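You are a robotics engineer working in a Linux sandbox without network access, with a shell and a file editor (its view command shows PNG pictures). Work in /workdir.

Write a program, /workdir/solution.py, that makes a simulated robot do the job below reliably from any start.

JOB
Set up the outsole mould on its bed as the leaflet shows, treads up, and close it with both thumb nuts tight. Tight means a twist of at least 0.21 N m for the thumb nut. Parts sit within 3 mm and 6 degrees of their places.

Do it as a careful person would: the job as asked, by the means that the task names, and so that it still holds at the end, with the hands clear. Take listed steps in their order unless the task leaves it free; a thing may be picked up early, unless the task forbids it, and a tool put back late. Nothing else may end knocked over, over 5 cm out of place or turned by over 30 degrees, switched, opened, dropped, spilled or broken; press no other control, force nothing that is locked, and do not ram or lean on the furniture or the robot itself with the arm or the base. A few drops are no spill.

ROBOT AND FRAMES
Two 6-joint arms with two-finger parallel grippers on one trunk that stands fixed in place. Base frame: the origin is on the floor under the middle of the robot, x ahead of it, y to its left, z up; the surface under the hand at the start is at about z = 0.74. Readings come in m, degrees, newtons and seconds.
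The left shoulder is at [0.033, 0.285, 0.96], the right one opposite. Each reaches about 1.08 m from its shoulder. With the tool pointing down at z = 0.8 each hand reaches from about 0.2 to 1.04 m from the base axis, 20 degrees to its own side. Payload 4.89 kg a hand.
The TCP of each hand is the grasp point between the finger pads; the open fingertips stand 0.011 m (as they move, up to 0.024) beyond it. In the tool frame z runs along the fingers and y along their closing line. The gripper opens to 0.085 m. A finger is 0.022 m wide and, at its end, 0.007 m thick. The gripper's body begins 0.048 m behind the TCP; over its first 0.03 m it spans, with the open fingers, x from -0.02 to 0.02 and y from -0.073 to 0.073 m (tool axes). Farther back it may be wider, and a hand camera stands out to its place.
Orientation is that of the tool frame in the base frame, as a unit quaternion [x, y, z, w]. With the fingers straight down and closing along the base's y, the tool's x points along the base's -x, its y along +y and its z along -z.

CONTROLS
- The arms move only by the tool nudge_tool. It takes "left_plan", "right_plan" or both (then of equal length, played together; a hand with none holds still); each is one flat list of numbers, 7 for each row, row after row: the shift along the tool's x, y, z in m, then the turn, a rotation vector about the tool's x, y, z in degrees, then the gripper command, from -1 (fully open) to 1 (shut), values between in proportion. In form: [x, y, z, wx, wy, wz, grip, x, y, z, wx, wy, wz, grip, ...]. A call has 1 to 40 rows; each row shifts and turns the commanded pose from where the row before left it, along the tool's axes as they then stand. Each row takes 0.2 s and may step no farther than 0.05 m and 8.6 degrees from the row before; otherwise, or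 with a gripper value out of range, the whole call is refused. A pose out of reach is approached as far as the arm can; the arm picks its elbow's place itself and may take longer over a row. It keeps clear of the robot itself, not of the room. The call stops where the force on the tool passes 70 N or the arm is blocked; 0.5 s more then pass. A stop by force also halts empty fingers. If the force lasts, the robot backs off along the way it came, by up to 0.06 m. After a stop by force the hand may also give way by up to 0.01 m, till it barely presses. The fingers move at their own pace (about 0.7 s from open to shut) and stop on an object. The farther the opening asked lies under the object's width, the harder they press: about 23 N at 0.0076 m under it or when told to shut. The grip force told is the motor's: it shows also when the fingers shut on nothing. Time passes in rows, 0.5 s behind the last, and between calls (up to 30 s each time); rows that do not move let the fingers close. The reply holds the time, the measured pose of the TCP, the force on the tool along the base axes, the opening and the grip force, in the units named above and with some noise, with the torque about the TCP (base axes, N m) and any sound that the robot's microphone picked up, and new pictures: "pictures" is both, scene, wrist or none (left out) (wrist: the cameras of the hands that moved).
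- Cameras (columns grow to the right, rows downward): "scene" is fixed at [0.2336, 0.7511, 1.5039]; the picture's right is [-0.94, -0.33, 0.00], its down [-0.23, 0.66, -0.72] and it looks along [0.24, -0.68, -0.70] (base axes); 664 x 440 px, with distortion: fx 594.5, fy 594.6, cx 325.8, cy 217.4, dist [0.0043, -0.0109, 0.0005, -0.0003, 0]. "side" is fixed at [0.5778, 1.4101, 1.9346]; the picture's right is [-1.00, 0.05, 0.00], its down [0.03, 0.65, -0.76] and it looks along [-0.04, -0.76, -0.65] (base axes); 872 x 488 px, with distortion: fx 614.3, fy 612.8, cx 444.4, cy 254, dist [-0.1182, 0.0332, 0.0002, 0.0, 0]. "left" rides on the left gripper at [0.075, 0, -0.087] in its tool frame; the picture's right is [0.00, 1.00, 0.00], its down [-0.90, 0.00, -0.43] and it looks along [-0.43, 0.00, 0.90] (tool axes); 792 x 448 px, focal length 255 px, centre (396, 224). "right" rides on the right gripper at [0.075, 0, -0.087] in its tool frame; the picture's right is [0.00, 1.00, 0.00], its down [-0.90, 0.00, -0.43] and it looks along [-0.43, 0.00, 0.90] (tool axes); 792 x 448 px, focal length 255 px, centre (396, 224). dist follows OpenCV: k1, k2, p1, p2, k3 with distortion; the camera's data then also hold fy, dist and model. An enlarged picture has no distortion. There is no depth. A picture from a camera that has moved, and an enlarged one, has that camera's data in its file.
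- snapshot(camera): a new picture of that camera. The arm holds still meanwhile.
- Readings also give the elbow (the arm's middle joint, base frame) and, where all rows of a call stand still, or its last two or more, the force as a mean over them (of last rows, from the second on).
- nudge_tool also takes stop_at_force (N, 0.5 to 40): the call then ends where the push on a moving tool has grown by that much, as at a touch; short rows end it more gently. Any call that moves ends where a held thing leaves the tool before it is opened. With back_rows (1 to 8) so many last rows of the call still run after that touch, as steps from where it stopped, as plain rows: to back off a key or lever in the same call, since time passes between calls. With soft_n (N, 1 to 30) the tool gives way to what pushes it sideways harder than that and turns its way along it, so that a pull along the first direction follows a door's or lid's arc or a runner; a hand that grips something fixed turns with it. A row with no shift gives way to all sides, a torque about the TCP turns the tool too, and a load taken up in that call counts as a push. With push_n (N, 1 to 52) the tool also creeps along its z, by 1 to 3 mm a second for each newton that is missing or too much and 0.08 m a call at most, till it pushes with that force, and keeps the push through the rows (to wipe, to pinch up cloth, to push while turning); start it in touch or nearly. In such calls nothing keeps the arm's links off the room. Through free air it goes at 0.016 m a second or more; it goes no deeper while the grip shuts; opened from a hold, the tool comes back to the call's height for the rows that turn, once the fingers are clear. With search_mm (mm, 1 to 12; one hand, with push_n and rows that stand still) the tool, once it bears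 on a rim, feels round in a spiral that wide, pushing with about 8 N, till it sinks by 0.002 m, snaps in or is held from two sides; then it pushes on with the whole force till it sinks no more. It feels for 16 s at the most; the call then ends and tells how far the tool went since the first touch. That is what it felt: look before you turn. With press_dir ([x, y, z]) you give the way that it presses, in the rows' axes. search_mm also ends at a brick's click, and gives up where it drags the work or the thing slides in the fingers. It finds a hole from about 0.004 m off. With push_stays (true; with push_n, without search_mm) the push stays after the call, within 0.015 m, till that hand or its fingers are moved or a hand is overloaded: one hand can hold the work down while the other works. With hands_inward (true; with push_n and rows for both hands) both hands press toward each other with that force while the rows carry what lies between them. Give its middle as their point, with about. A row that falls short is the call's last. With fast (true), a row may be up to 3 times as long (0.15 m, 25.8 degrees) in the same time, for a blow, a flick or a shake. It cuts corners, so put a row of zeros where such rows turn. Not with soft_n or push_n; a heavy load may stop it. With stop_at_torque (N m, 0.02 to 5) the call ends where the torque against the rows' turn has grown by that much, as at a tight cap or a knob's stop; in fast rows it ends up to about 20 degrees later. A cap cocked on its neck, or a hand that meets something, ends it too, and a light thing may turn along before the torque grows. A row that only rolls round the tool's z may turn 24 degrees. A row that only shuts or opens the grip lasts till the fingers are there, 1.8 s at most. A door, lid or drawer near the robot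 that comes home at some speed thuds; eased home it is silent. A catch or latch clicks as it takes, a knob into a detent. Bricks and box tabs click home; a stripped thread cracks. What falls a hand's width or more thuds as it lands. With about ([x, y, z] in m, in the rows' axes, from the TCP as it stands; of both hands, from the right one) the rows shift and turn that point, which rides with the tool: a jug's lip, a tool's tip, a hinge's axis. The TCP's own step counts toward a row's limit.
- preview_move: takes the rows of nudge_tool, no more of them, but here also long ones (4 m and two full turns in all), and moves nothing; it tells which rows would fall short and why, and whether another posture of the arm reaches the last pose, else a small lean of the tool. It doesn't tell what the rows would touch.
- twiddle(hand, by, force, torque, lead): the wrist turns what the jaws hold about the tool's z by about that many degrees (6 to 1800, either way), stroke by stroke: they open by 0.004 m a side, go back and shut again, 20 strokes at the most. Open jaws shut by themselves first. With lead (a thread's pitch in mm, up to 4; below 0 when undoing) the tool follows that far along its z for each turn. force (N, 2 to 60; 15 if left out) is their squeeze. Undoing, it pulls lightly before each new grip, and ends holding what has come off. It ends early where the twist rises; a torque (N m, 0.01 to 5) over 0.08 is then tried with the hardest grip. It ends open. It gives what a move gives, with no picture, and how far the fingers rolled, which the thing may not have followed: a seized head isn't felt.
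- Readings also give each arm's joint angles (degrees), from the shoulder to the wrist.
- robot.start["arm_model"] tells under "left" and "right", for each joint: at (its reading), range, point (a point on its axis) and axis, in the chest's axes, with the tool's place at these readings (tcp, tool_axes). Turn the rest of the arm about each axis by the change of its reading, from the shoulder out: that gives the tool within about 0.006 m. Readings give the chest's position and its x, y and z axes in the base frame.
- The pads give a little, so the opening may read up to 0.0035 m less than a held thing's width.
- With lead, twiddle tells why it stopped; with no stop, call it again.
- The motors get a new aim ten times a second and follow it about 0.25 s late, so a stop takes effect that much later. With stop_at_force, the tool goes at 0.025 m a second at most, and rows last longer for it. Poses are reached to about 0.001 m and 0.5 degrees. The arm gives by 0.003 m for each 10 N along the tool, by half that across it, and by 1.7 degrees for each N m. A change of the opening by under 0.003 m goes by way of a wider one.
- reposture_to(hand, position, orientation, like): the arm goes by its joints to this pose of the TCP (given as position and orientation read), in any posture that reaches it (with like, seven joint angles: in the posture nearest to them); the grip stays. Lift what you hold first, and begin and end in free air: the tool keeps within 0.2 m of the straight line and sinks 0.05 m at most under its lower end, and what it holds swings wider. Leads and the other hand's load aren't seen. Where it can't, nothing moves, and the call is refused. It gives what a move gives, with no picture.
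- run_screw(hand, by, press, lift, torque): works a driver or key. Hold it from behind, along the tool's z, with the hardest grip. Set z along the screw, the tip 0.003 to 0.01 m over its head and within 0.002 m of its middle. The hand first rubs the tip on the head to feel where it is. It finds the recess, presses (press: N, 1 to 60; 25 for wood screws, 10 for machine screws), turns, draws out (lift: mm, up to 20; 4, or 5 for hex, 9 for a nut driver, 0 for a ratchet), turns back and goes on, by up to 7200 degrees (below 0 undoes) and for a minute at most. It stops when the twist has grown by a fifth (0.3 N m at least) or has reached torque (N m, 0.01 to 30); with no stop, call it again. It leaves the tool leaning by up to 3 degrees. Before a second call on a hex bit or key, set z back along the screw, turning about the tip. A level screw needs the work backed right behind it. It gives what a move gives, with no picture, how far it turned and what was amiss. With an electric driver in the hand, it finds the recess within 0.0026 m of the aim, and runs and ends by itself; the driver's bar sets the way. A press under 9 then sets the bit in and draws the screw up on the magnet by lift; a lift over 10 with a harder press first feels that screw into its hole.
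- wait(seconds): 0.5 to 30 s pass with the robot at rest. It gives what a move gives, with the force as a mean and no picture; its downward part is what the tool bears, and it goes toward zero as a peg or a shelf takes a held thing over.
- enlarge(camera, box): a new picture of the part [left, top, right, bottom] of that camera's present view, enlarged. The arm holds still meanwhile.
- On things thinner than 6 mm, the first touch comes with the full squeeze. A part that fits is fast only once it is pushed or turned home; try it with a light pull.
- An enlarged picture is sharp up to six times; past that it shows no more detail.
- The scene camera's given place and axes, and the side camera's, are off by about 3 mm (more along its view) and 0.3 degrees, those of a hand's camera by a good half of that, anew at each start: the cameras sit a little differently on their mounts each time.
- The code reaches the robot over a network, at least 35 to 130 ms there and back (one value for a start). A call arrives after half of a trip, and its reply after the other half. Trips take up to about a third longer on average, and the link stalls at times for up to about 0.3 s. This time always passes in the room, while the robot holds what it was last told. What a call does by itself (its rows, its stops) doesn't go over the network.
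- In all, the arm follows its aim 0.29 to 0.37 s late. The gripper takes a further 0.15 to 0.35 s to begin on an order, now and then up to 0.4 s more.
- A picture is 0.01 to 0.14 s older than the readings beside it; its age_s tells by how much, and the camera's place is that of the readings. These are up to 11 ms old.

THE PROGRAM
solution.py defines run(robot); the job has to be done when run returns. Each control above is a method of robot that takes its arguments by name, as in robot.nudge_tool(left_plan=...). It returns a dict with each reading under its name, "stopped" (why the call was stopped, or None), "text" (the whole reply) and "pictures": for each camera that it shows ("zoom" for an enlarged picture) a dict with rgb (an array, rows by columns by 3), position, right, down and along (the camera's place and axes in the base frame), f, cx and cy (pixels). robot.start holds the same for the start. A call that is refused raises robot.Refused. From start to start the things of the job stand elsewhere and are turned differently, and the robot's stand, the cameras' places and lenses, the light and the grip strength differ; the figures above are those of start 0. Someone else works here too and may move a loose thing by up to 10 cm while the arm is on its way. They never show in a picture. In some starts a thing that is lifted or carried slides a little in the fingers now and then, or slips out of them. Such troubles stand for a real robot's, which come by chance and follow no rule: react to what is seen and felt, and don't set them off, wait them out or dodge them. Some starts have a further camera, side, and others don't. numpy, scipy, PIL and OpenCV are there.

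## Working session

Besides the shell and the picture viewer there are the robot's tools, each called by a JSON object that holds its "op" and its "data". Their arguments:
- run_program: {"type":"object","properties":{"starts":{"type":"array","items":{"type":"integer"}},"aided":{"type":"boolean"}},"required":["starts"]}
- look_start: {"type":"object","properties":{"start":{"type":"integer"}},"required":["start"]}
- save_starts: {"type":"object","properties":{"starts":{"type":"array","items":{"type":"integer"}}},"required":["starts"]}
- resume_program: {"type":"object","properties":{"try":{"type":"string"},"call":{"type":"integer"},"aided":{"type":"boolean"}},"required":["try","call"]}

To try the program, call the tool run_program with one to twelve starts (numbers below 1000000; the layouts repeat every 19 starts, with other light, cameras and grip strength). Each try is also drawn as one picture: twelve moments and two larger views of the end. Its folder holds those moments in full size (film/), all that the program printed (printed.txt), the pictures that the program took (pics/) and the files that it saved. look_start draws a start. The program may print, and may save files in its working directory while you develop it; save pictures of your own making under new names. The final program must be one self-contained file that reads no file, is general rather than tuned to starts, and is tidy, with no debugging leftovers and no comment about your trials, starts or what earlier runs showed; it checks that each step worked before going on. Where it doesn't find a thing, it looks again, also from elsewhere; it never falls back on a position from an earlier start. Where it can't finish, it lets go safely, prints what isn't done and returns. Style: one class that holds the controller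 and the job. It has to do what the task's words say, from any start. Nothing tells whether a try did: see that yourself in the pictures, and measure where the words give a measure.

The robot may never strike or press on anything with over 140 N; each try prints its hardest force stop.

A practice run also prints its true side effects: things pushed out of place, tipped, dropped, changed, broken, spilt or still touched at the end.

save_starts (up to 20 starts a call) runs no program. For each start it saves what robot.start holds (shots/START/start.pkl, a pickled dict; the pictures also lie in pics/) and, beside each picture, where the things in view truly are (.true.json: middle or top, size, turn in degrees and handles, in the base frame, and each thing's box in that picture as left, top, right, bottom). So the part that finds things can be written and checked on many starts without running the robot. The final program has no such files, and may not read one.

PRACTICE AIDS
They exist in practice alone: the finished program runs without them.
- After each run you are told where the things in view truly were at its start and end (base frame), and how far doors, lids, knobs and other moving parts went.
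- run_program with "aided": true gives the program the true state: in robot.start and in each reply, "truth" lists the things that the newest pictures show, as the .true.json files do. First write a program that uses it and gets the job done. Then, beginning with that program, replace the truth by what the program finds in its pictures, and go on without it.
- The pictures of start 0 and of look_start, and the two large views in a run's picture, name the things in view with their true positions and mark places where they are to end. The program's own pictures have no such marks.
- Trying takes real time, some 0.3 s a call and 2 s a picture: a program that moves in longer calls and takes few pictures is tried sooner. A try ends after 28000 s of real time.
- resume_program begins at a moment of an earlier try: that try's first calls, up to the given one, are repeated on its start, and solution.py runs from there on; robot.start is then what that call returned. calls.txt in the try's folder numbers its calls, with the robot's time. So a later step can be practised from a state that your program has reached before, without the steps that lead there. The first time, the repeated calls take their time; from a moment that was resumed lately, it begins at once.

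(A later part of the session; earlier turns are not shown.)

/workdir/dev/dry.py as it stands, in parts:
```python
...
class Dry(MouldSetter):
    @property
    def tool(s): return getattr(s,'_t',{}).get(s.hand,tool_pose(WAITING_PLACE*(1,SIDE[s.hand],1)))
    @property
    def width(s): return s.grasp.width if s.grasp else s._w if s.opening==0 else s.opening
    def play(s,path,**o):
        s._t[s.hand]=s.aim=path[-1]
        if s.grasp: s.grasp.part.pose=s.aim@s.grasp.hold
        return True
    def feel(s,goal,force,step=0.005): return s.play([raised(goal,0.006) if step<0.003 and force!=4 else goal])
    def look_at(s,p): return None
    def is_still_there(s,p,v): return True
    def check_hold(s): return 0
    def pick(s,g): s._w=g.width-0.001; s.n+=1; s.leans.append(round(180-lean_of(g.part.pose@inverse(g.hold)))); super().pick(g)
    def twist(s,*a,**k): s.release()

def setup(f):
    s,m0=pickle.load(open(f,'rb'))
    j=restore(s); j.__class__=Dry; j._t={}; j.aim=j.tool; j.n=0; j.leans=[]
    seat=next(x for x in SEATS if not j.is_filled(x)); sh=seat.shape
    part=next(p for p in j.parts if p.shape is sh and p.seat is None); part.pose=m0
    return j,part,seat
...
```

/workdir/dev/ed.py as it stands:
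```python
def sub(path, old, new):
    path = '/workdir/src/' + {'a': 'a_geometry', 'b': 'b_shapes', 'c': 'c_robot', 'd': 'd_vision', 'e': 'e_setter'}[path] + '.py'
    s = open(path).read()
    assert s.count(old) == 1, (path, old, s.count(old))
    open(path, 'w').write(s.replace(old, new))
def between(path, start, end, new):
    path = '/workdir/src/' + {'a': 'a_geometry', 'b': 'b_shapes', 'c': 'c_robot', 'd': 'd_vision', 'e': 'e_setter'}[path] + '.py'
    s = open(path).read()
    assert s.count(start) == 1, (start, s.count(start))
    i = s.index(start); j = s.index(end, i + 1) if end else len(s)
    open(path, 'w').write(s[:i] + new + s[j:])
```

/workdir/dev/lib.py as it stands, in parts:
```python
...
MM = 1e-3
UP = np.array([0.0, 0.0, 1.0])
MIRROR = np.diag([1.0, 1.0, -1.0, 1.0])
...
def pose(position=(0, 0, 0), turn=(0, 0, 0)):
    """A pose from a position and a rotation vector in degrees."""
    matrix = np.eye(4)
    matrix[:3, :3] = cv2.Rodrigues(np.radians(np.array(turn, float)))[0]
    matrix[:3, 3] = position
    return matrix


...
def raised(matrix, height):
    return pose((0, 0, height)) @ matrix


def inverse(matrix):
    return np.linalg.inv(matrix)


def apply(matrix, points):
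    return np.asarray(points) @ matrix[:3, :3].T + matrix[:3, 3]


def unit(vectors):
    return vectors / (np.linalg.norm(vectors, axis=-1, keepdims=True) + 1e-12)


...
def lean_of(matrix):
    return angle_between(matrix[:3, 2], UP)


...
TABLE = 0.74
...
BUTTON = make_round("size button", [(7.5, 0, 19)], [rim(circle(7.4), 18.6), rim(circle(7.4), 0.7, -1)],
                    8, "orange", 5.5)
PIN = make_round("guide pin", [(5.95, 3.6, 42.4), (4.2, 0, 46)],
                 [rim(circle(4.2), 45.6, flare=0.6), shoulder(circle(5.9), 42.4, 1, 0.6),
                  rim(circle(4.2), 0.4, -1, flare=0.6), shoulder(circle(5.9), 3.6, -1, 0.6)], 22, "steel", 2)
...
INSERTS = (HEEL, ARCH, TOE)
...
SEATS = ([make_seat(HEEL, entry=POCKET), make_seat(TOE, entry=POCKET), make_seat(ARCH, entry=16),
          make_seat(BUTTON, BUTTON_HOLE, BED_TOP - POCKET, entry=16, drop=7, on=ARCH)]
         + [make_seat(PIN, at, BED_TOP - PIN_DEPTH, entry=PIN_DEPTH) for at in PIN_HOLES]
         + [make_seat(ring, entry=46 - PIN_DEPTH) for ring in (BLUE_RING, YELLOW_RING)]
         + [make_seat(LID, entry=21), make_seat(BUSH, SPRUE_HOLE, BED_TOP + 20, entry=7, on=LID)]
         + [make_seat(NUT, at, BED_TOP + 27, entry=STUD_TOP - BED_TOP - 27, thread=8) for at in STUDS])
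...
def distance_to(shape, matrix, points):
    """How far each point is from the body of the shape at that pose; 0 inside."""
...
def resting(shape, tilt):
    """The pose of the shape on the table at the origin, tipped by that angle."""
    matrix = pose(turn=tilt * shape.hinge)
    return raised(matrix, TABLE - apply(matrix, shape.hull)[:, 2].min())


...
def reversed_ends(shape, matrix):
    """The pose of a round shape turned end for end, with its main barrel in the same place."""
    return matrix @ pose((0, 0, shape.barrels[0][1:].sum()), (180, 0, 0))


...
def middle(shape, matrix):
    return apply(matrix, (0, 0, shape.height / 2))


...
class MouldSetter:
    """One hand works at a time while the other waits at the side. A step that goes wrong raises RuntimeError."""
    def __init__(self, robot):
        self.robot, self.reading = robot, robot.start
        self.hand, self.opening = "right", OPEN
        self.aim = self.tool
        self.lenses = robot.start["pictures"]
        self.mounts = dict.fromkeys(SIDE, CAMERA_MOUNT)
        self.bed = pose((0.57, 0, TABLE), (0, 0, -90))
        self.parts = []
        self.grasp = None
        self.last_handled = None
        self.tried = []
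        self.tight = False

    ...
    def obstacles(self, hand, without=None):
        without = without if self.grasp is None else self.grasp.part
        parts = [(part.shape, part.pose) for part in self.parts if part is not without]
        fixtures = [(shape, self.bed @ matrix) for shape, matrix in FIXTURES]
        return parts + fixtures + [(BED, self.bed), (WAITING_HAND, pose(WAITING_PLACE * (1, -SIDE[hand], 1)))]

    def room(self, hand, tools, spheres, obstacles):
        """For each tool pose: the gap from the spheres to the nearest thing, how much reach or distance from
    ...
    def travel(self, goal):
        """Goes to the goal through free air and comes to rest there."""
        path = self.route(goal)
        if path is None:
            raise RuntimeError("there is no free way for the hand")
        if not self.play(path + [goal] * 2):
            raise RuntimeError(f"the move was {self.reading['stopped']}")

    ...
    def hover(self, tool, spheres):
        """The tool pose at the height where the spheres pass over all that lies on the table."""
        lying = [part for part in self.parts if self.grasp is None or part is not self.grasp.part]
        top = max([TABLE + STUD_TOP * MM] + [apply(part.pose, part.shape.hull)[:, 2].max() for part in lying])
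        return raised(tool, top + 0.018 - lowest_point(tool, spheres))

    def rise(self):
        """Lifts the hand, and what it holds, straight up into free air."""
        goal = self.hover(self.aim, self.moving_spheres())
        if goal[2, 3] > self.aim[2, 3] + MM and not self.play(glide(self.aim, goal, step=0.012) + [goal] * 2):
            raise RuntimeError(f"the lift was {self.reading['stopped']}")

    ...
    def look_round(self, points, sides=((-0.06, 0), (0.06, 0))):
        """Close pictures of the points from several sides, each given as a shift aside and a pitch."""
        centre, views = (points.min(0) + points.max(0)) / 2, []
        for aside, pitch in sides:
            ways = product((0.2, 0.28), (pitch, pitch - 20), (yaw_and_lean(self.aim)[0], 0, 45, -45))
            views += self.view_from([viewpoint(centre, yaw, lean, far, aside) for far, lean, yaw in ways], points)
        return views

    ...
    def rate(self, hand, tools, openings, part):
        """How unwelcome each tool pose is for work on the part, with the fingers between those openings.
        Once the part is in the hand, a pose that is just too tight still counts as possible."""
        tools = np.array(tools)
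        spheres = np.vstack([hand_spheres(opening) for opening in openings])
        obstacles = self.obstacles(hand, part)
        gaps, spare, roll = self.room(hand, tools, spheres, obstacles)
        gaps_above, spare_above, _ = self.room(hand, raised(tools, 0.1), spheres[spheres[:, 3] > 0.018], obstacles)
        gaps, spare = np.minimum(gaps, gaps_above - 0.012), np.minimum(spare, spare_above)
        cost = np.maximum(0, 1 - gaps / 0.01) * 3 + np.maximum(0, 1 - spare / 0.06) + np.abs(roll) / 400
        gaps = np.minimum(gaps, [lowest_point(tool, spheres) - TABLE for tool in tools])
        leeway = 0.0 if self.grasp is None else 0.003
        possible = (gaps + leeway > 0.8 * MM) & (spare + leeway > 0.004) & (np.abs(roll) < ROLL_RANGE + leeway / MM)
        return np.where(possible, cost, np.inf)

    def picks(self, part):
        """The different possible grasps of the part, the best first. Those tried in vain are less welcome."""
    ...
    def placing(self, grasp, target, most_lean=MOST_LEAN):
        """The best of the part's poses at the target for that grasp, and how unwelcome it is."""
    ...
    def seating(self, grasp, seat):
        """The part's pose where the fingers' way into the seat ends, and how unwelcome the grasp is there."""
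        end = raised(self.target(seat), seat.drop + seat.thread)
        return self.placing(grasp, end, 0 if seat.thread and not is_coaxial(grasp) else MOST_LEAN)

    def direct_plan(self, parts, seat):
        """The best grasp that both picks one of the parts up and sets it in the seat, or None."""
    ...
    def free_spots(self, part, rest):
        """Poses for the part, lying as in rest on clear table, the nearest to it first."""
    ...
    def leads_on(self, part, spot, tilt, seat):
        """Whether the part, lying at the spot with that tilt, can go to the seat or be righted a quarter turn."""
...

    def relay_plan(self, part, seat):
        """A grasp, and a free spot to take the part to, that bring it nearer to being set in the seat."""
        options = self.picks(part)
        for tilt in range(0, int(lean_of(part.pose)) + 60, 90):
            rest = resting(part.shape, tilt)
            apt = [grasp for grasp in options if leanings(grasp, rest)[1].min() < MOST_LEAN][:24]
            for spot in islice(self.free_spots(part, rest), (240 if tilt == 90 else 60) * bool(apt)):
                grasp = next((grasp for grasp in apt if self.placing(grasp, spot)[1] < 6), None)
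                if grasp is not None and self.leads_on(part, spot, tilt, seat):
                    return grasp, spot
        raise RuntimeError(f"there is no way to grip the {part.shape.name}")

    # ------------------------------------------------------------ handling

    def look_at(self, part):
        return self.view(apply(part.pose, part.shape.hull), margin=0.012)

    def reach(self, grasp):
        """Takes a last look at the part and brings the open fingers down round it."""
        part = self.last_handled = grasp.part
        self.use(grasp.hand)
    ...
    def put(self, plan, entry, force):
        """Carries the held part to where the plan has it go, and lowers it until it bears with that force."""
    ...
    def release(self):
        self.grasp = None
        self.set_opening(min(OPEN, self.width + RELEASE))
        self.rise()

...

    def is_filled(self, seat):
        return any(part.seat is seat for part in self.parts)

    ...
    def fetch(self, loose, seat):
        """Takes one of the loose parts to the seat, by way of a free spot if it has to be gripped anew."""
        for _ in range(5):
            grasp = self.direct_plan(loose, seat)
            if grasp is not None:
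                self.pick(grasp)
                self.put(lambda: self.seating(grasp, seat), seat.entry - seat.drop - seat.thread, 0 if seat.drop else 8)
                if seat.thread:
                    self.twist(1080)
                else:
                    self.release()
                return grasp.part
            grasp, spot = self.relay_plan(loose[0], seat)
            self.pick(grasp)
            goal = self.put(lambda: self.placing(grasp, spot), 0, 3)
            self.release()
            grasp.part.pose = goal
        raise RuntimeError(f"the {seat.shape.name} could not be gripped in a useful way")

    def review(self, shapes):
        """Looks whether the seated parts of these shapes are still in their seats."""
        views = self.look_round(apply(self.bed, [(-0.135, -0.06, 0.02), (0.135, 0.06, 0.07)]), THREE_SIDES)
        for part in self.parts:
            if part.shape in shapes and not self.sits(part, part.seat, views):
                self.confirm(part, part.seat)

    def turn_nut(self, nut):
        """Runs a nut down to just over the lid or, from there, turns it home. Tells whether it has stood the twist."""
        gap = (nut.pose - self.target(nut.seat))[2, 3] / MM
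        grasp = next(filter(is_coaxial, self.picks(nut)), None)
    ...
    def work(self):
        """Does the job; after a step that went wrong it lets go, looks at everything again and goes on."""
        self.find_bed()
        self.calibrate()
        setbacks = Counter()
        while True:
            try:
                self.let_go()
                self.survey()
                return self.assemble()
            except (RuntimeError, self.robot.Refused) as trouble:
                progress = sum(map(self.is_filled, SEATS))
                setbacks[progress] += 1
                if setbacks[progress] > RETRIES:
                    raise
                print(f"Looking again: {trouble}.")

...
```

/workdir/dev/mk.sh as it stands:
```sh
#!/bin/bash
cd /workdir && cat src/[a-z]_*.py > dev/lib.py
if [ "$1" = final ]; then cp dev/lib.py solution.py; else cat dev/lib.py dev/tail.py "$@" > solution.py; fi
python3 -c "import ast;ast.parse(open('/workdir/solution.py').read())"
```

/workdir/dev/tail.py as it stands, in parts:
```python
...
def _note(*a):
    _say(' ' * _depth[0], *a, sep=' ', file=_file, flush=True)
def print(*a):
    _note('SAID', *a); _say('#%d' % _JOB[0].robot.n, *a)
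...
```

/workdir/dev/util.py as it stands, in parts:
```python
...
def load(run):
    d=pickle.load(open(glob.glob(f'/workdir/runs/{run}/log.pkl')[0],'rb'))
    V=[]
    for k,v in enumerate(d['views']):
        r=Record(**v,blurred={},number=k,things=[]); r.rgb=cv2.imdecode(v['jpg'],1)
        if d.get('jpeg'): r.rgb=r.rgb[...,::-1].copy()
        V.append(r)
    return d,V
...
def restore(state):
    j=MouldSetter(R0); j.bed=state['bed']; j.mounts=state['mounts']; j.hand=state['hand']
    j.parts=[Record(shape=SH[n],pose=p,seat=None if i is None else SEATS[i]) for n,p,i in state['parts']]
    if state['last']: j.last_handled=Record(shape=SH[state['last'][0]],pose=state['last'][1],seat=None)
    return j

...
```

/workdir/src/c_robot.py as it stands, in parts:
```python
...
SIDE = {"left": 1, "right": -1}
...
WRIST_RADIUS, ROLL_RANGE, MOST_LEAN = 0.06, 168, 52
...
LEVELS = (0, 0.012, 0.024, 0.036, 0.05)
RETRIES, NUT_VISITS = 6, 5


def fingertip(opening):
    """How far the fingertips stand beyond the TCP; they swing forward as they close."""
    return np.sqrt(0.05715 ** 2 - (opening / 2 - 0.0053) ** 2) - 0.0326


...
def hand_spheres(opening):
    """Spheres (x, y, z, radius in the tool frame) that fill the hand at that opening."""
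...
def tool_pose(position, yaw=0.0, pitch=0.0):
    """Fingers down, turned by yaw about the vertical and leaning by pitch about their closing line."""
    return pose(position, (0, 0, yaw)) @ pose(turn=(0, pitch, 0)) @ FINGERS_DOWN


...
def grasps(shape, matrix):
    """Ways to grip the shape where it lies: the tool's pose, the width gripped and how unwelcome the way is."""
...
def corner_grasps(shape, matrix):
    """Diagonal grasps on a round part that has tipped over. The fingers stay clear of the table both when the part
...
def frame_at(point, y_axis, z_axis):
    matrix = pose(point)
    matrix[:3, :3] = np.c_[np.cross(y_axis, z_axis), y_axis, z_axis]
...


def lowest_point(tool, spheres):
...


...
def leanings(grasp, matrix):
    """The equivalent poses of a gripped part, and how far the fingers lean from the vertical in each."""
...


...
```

```bash
cd /workdir/dev; cat > x_flip.py <<'E'
RETRIES = 3
_fetch = MouldSetter.fetch
_FLIPPED = set()
def _ffetch(self, loose, seat):
    shape = seat.shape
    if shape in INSERTS and shape.name not in _FLIPPED and lean_of(loose[0].pose) < 5:
        _FLIPPED.add(shape.name)
        part = loose[0]; rest = resting(shape, 90)
        apt = [g for g in self.picks(part) if leanings(g, rest)[1].min() < MOST_LEAN][:24]
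        for spot in islice(self.free_spots(part, rest), 600 * bool(apt)):
            grasp = next((g for g in apt if self.placing(g, spot)[1] < 5), None)
            ahead = apply(spot, (0, 0, 0.05))[None] * (1, 1, 0) + (0, 0, 0.75)
            if grasp is not None and all(distance_to(*t, ahead) > 0.03 for t in self.obstacles(self.hand, part)):
                self.pick(grasp)
                part.pose = self.put(lambda: self.placing(grasp, spot), 0, 3); goal = part.pose
                self.release(); part.pose = goal
                self.look_round(apply(goal, shape.hull))
                n = goal[:3, 2]; c = middle(shape, goal); c[2] = TABLE + 0.042 + fingertip(0)
                y = (np.degrees(np.arctan2(n[1], n[0])) + 90 + 90) % 180 - 90
                a, b = tool_pose(c - 0.027 * n, y), tool_pose(c + 0.012 * n, y)
                self.opening = 0
                self.travel(self.hover(a, hand_spheres(0))); self.feel(a, 4); self.feel(b, 4); self.rise()
                _note('DROP toppled', shape.name)
                raise RuntimeError('toppled on purpose')
    return _fetch(self, loose, seat)
MouldSetter.fetch = _ffetch
E
./mk.sh dev/x_flip.py
cat > t37.py <<'E'
from dry import *
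for f in sorted(glob.glob('/tmp/fail_1[12]_*.pkl')):
    j,part,seat=setup(f); sh=part.shape
    W=list(grasps(sh,part.pose)); best=[]
    for width in {w[1] for w in W}:
        T=np.array([w[0] for w in W if w[1]==width]); sp=np.vstack([hand_spheres(width),hand_spheres(width+0.005)])
        g=np.max([j.room(h,T,sp,j.obstacles(h,part))[0] for h in SIDE],0); k=np.argmax(g)
        best.append('w%.0f gap %.1f'%(width*1e3,g[k]*1e3))
    hull=apply(part.pose,sh.hull)
    near=['%s %.1f'%(s.name,distance_to(s,m,hull[hull[:,2]>hull[:,2].min()+0.002]).min()*1e3) for s,m in j.obstacles('left',part) if distance_to(s,m,hull).min()<0.012]
    print(f[10:-4],sh.name,np.round(apply(inverse(j.bed),middle(sh,part.pose))*1e3),len(j.picks(part)),best,near)
E
PYTHONPATH=.:$PYTHONPATH python3 t37.py 2>&1 | cut -c1-220
```

```text
11_114 size button [185.  41.  23.] 0 ['w15 gap -0.4', 'w19 gap -0.7'] ['guide pin 1.5', 'pin rack 2.8']
11_144 thumb nut [163. -32.  14.] 0 ['w29 gap -2.0', 'w16 gap -4.0'] ['bed 4.0']
11_148 sprue bush [118. -33.  35.] 0 ['w22 gap -5.0', 'w19 gap -5.0'] ['yellow side ring 4.5', 'lid 4.1', 'bed 3.9']
11_19 thumb nut [-117.   44.   39.] 0 ['w29 gap -4.0', 'w16 gap -2.5'] ['blue side ring 3.5', 'lid 5.0', 'bed 2.0']
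11_59 size button [141.  86.   7.] 0 ['w15 gap -1.6', 'w19 gap -3.6'] ['bed 0.5']
11_70 guide pin [ 45. -86.   6.] 0 ['w12 gap -5.0', 'w46 gap -0.1'] ['bed 1.5']
11_82 thumb nut [163. -24.  14.] 0 ['w29 gap -1.0', 'w16 gap -0.1'] ['bed 6.0']
11_87 guide pin [-52. -25.  57.] 18 ['w12 gap 22.3'] ['heel insert 2.1', 'bed 12.1']
11_88 thumb nut [206.   5.  15.] 0 ['w29 gap -3.6', 'w16 gap -0.6'] ['pin rack 0.0']
12_150 thumb nut [160.  44.  15.] 0 ['w29 gap -3.1', 'w16 gap -5.0'] ['pin rack 6.5', 'bed 3.5']
12_193 thumb nut [-39. -91.  15.] 0 ['w29 gap -0.9', 'w16 gap -3.7'] ['bed 4.0']
12_88 thumb nut [111. -32.  54.] 0 ['w29 gap -3.4', 'w16 gap -3.1'] ['yellow side ring 1.5', 'lid 0.0']
```

```bash
cd /workdir/dev; cat > /tmp/e1.py <<'E'
from ed import *
between('c','def grasps(shape, matrix):','def corner_grasps','''def grasps(shape, matrix):
    """Ways to grip the shape where it lies: the tool's pose, the width gripped and how unwelcome the way is."""
    if shape.round and lean_of(matrix) > 10:
        yield from corner_grasps(shape, matrix)
    if lean_of(matrix) > (170 if shape.round else 120):
        matrix = reversed_ends(shape, matrix) if shape.round else matrix @ pose((0, 0, shape.height)) @ MIRROR
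    grips = [(apply(matrix, grip.point), matrix[:3, :3] @ grip.closing, grip.width, grip.bite,
              0.4 * rank * (not shape.round)) for rank, grip in enumerate(shape.grips)]
    pitches, clearances = (0, 15, -15, 30, -30, 45, -45), (0.0015, 0.003, 0.0045)
    slants = [(pitch, 0) for pitch in pitches] + [(0, 0.006), (0, -0.006)] * shape.round
    if shape.round and lean_of(matrix) > 10:
        (point, _, width, bite, _), centre, axis = grips[0], middle(shape, matrix), matrix[:3, 2]
        points = [point, centre, 2 * centre - point] if shape is PIN else [point]
        grips = [(point, unit(np.cross(UP, axis)), width, bite, 0) for point in points]
        grips += [(centre, axis, shape.height, 0.005, 1), (centre, axis, shape.height, 0.007 - 0.4 * width, 4)]
        slants = list(product(pitches, (0, 0.006, -0.006, 0.01, -0.01)))
        clearances += (0.006, 0.0075) if width < 0.02 else (width / 2 - 0.002,)
    floor = max(TABLE, apply(matrix, shape.hull)[:, 2].min())
    for (point, closing, width, bite, cost), sense, (pitch, aside) in product(grips, (1, -1), slants):
        if abs(closing[2]) < 0.6:
            tool = frame_at(point, sense * closing, np.cross(unit(np.cross(UP, closing)), closing))
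            tool = tool @ pose(turn=(0, pitch, 0)) @ pose((aside, 0, bite - fingertip(width)))
            lowest = lowest_point(tool, hand_spheres(width))
            for lift in {max(0, floor + clearance - lowest) for clearance in clearances}:
                yield raised(tool, lift), width, cost + (abs(pitch) / 15) ** 1.5 + 0.5 * (lift + abs(aside)) / MM


''')
E
cp ../src/c_robot.py /tmp/c_before.py; PYTHONPATH=.:$PYTHONPATH python3 /tmp/e1.py; ./mk.sh dev/x_flip.py; PYTHONPATH=.:$PYTHONPATH python3 t37.py 2>&1 | cut -c1-220
```

```text
11_114 size button [185.  41.  23.] 136 ['w15 gap 3.8', 'w19 gap 4.4'] ['guide pin 1.5', 'pin rack 2.8']
11_144 thumb nut [163. -32.  14.] 51 ['w29 gap 3.9', 'w16 gap 3.5'] ['bed 4.0']
11_148 sprue bush [118. -33.  35.] 0 ['w22 gap -0.5', 'w19 gap -4.0'] ['yellow side ring 4.5', 'lid 4.1', 'bed 3.9']
11_19 thumb nut [-117.   44.   39.] 43 ['w29 gap -2.8', 'w16 gap 6.1'] ['blue side ring 3.5', 'lid 5.0', 'bed 2.0']
11_59 size button [141.  86.   7.] 4 ['w15 gap 1.9', 'w19 gap -2.1'] ['bed 0.5']
11_70 guide pin [ 45. -86.   6.] 188 ['w12 gap -5.0', 'w46 gap 4.9'] ['bed 1.5']
11_82 thumb nut [163. -24.  14.] 127 ['w29 gap 3.4', 'w16 gap 10.1'] ['bed 6.0']
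11_87 guide pin [-52. -25.  57.] 18 ['w12 gap 22.3'] ['heel insert 2.1', 'bed 12.1']
11_88 thumb nut [206.   5.  15.] 72 ['w29 gap 2.8', 'w16 gap 7.1'] ['pin rack 0.0']
12_150 thumb nut [160.  44.  15.] 0 ['w29 gap 0.2', 'w16 gap -0.1'] ['pin rack 6.5', 'bed 3.5']
12_193 thumb nut [-39. -91.  15.] 100 ['w29 gap 3.6', 'w16 gap 5.8'] ['bed 4.0']
12_88 thumb nut [111. -32.  54.] 30 ['w29 gap -0.1', 'w16 gap 6.9'] ['yellow side ring 1.5', 'lid 0.0']
```

```bash
cd /workdir/dev; cat > /tmp/e1.py <<'E'
from ed import *
between('c','def grasps(shape, matrix):','def corner_grasps','''def grasps(shape, matrix):
    """Ways to grip the shape where it lies: the tool's pose, the width gripped and how unwelcome the way is.
    A round part on its side may lie against other things, so it gets many more."""
    if shape.round and lean_of(matrix) > 10:
        yield from corner_grasps(shape, matrix)
    if lean_of(matrix) > (170 if shape.round else 120):
        matrix = reversed_ends(shape, matrix) if shape.round else matrix @ pose((0, 0, shape.height)) @ MIRROR
    grips = [(apply(matrix, grip.point), matrix[:3, :3] @ grip.closing, grip.width, grip.bite,
              0.4 * rank * (not shape.round)) for rank, grip in enumerate(shape.grips)]
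    pitches, on_side = (0, 15, -15, 30, -30, 45, -45), shape.round and lean_of(matrix) > 10
    slants = [(pitch, 0) for pitch in pitches] + [(0, 0.006), (0, -0.006)] * shape.round
    if on_side:
        (point, _, width, bite, _), centre, axis = grips[0], middle(shape, matrix), matrix[:3, 2]
        points = [point, centre, 2 * centre - point] if shape is PIN else [point]
        grips = [(point, unit(np.cross(UP, axis)), width, bite, 0) for point in points]
        grips += [(centre, axis, shape.height, 0.005, 1), (centre, axis, shape.height, 0.007 - 0.4 * width, 4)]
        slants = list(product(pitches, (0, 0.006, -0.006, 0.01, -0.01)))
    floor = max(TABLE, apply(matrix, shape.hull)[:, 2].min())
    for (point, closing, width, bite, cost), sense, (pitch, aside) in product(grips, (1, -1), slants):
        if abs(closing[2]) < 0.6:
            tool = frame_at(point, sense * closing, np.cross(unit(np.cross(UP, closing)), closing))
            tool = tool @ pose(turn=(0, pitch, 0)) @ pose((aside, 0, bite - fingertip(width)))
            lowest = lowest_point(tool, hand_spheres(width))
            levels = [floor + 0.0015, floor + 0.003, floor + 0.0045] + [point[2] - 0.002] * int(on_side)
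            for lift in {max(0, level - lowest) for level in levels}:
                yield raised(tool, lift), width, cost + (abs(pitch) / 15) ** 1.5 + 0.5 * (lift + abs(aside)) / MM


''')
between('e','    def relay_plan(self','    # ------------------------------------------------------------ handling','''    def relay_plan(self, part, seat):
        """A grasp, and a free spot to take the part to, that bring it nearer to being set in the seat; or None."""
        options = self.picks(part)
        easy = [grasp for grasp in options if grasp.cost < options[0].cost + 7]
        for choice, tilt in product((easy, options[len(easy):]), range(0, int(lean_of(part.pose)) + 60, 90)):
            rest = resting(part.shape, tilt)
            apt = list(islice((grasp for grasp in choice if leanings(grasp, rest)[1].min() < MOST_LEAN), 24))
            for spot in islice(self.free_spots(part, rest), (240 if tilt == 90 else 60) * bool(apt)):
                grasp = next((grasp for grasp in apt if self.placing(grasp, spot)[1] < 6), None)
                if grasp is not None and self.leads_on(part, spot, tilt, seat):
                    return grasp, spot
        return None

''')
between('e','''            grasp = self.direct_plan(loose, seat)
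            if grasp is not None:''','''    def review(''','''            grasp = self.direct_plan(loose, seat)
            relay = self.relay_plan(loose[0], seat) if grasp is None or grasp.cost > AWKWARD else None
            if relay is not None:
                self.move_aside(*relay)
            elif grasp is not None:
                return self.set_in(grasp, seat)
            else:
                break
        raise RuntimeError(f"there is no useful way to grip the {seat.shape.name}")

    def move_aside(self, grasp, spot):
        self.pick(grasp)
        goal = self.put(lambda: self.placing(grasp, spot), 0, 3)
        self.release()
        grasp.part.pose = goal

    def set_in(self, grasp, seat):
        self.pick(grasp)
        self.put(lambda: self.seating(grasp, seat), seat.entry - seat.drop - seat.thread, 0 if seat.drop else 8)
        if seat.thread:
            self.twist(1080)
        else:
            self.release()
        return grasp.part

''')
sub('c','RETRIES, NUT_VISITS = 6, 5','RETRIES, NUT_VISITS = 6, 5\n\n# A way of setting a part in that is more unwelcome than this is taken only if there is no other.\nAWKWARD = 11')
sub('e','''        Once the part is in the hand, a pose that is just too tight still counts as possible."""''','''        With the part in the hand, or after some setbacks, a pose that is just too tight counts as possible."""''')
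sub('e','leeway = 0.0 if self.grasp is None else 0.003','leeway = 0.003 if self.grasp is not None else 0.0015 * (self.setbacks[self.progress] > 1)')
sub('e','''        self.tried = []
''','''        self.tried, self.setbacks = [], Counter()
''')
sub('e','''    def is_filled(self, seat):''','''    @property
    def progress(self):
        return sum(part.seat is not None for part in self.parts)

    def is_filled(self, seat):''')
sub('e','''        setbacks = Counter()
''','')
sub('e','''                progress = sum(map(self.is_filled, SEATS))
                setbacks[progress] += 1
                if setbacks[progress] > RETRIES:''','''                self.setbacks[self.progress] += 1
                if self.setbacks[self.progress] > RETRIES:''')
E
PYTHONPATH=.:$PYTHONPATH python3 /tmp/e1.py; ./mk.sh dev/x_flip.py; PYTHONPATH=.:$PYTHONPATH python3 t37.py 2>&1 | cut -c1-120
cat > t38.py <<'E'
from dry import *
import sys
F=[setup(f)+(f[10:-4],) for f in sorted(glob.glob('/tmp/fail_1[12]_*.pkl'))]
for run,call in (('016_start112',317),('016_start113',621)):
    d=pickle.load(open(f'/workdir/runs/{run}/log.pkl','rb'))
    s=[s for s in d['states'] if s['call']>call][0]
    j=restore(s); j.__class__=Dry; j._t={}; j.aim=j.tool; j.n=0; j.leans=[]
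    seat=next(x for x in SEATS if not j.is_filled(x)); part=[p for p in j.parts if p.shape is seat.shape and p.seat is None][-1]
    if seat.shape is BUTTON: part.pose=reversed_ends(BUTTON,part.pose)
    print(lean_of(part.pose)); F.append((j,part,seat,run))
for j,part,seat,name in F:
    for n in (0,2):
        j.setbacks[j.progress]=n; t0=time.time()
        try: j.fetch([part],seat); out='ok'
        except RuntimeError as e: out=str(e)
        print(name,part.shape.name,n,out,j.leans,['%.1f'%g.cost for g in j.tried],'%.0fs'%(time.time()-t0),flush=True)
        if out=='ok' or j.leans: break
E
PYTHONPATH=.:$PYTHONPATH python3 t38.py 2>&1 | cut -c1-160
```

```text
11_114 size button [185.  41.  23.] 110 ['w15 gap 3.8', 'w19 gap 4.4'] ['guide pin 1.5', 'pin rack 2.8']
11_144 thumb nut [163. -32.  14.] 51 ['w29 gap 3.9', 'w16 gap 3.3'] ['bed 4.0']
11_148 sprue bush [118. -33.  35.] 0 ['w22 gap -0.5', 'w19 gap -4.0'] ['yellow side ring 4.5', 'lid 4.1', 'bed 3.9']
11_19 thumb nut [-117.   44.   39.] 43 ['w29 gap -3.0', 'w16 gap 6.1'] ['blue side ring 3.5', 'lid 5.0', 'bed 2.0']
11_59 size button [141.  86.   7.] 3 ['w15 gap 1.9', 'w19 gap -2.6'] ['bed 0.5']
11_70 guide pin [ 45. -86.   6.] 136 ['w12 gap -5.0', 'w46 gap 4.9'] ['bed 1.5']
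11_82 thumb nut [163. -24.  14.] 127 ['w29 gap 3.4', 'w16 gap 10.0'] ['bed 6.0']
11_87 guide pin [-52. -25.  57.] 18 ['w12 gap 22.3'] ['heel insert 2.1', 'bed 12.1']
11_88 thumb nut [206.   5.  15.] 72 ['w29 gap 2.7', 'w16 gap 7.1'] ['pin rack 0.0']
12_150 thumb nut [160.  44.  15.] 0 ['w29 gap -0.0', 'w16 gap -0.1'] ['pin rack 6.5', 'bed 3.5']
12_193 thumb nut [-39. -91.  15.] 100 ['w29 gap 3.5', 'w16 gap 5.7'] ['bed 4.0']
12_88 thumb nut [111. -32.  54.] 26 ['w29 gap -0.2', 'w16 gap 6.9'] ['yellow side ring 1.5', 'lid 0.0']
65.47710419503133
0.32777067200919047
11_114 size button 0 ok [0, 45, 0] ['8.0', '3.5', '3.0'] 6s
11_144 thumb nut 0 ok [15, 45, 0] ['9.1', '3.3', '0.5'] 5s
11_148 sprue bush 0 there is no useful way to grip the sprue bush [] [] 2s
11_148 sprue bush 2 ok [30, 45, 0] ['15.0', '3.8', '3.1'] 5s
11_19 thumb nut 0 ok [15, 45, 0] ['11.1', '2.5', '0.5'] 5s
11_59 size button 0 ok [0, 45, 0] ['8.1', '4.8', '3.0'] 17s
11_70 guide pin 0 ok [0, 45] ['9.2', '6.5'] 9s
11_82 thumb nut 0 ok [45, 0] ['13.4', '0.5'] 3s
11_87 guide pin 0 there is no useful way to grip the guide pin [] [] 27s
11_87 guide pin 2 ok [0] ['3.6'] 0s
11_88 thumb nut 0 ok [0, 45, 0] ['6.4', '3.6', '0.5'] 4s
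12_150 thumb nut 0 there is no useful way to grip the thumb nut [] [] 1s
12_150 thumb nut 2 ok [45, 0] ['14.5', '0.5'] 2s
12_193 thumb nut 0 ok [0, 45, 0] ['8.8', '2.7', '1.4'] 4s
12_88 thumb nut 0 ok [0, 45, 0] ['6.9', '3.6', '0.5'] 5s
016_start112 size button 0 ok [15, 0] ['4.2', '3.0'] 4s
016_start113 thumb nut 0 there is no useful way to grip the thumb nut [] [] 1s
016_start113 thumb nut 2 ok [0] ['3.6'] 1s
```

```bash
cd /workdir; ls; wc -l src/*.py; cat dev/mk.sh; cat dev/x_flip.py; ls runs | tail -20
```

```text
dev
pics
runs
shots
solution.py
src
src_v1
src_v2
src_v3
src_v4
start0
   77 src/a_geometry.py
  272 src/b_shapes.py
  164 src/c_robot.py
  292 src/d_vision.py
  666 src/e_setter.py
 1471 total
#!/bin/bash
cd /workdir && cat src/[a-z]_*.py > dev/lib.py
if [ "$1" = final ]; then cp dev/lib.py solution.py; else cat dev/lib.py dev/tail.py "$@" > solution.py; fi
python3 -c "import ast;ast.parse(open('/workdir/solution.py').read())"
RETRIES = 3
_fetch = MouldSetter.fetch
_FLIPPED = set()
def _ffetch(self, loose, seat):
    shape = seat.shape
    if shape in INSERTS and shape.name not in _FLIPPED and lean_of(loose[0].pose) < 5:
        _FLIPPED.add(shape.name)
        part = loose[0]; rest = resting(shape, 90)
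        apt = [g for g in self.picks(part) if leanings(g, rest)[1].min() < MOST_LEAN][:24]
        for spot in islice(self.free_spots(part, rest), 600 * bool(apt)):
            grasp = next((g for g in apt if self.placing(g, spot)[1] < 5), None)
            ahead = apply(spot, (0, 0, 0.05))[None] * (1, 1, 0) + (0, 0, 0.75)
            if grasp is not None and all(distance_to(*t, ahead) > 0.03 for t in self.obstacles(self.hand, part)):
                self.pick(grasp)
                part.pose = self.put(lambda: self.placing(grasp, spot), 0, 3); goal = part.pose
                self.release(); part.pose = goal
                self.look_round(apply(goal, shape.hull))
                n = goal[:3, 2]; c = middle(shape, goal); c[2] = TABLE + 0.042 + fingertip(0)
                y = (np.degrees(np.arctan2(n[1], n[0])) + 90 + 90) % 180 - 90
                a, b = tool_pose(c - 0.027 * n, y), tool_pose(c + 0.012 * n, y)
                self.opening = 0
                self.travel(self.hover(a, hand_spheres(0))); self.feel(a, 4); self.feel(b, 4); self.rise()
                _note('DROP toppled', shape.name)
                raise RuntimeError('toppled on purpose')
    return _fetch(self, loose, seat)
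MouldSetter.fetch = _ffetch
013_start2
013_start4
013_start7
014_start100
014_start101
014_start102
014_start103
014_start104
014_start105
014_start106
014_start107
015_start106
016_start103
016_start108
016_start109
016_start110
016_start111
016_start112
016_start113
016_start114
```

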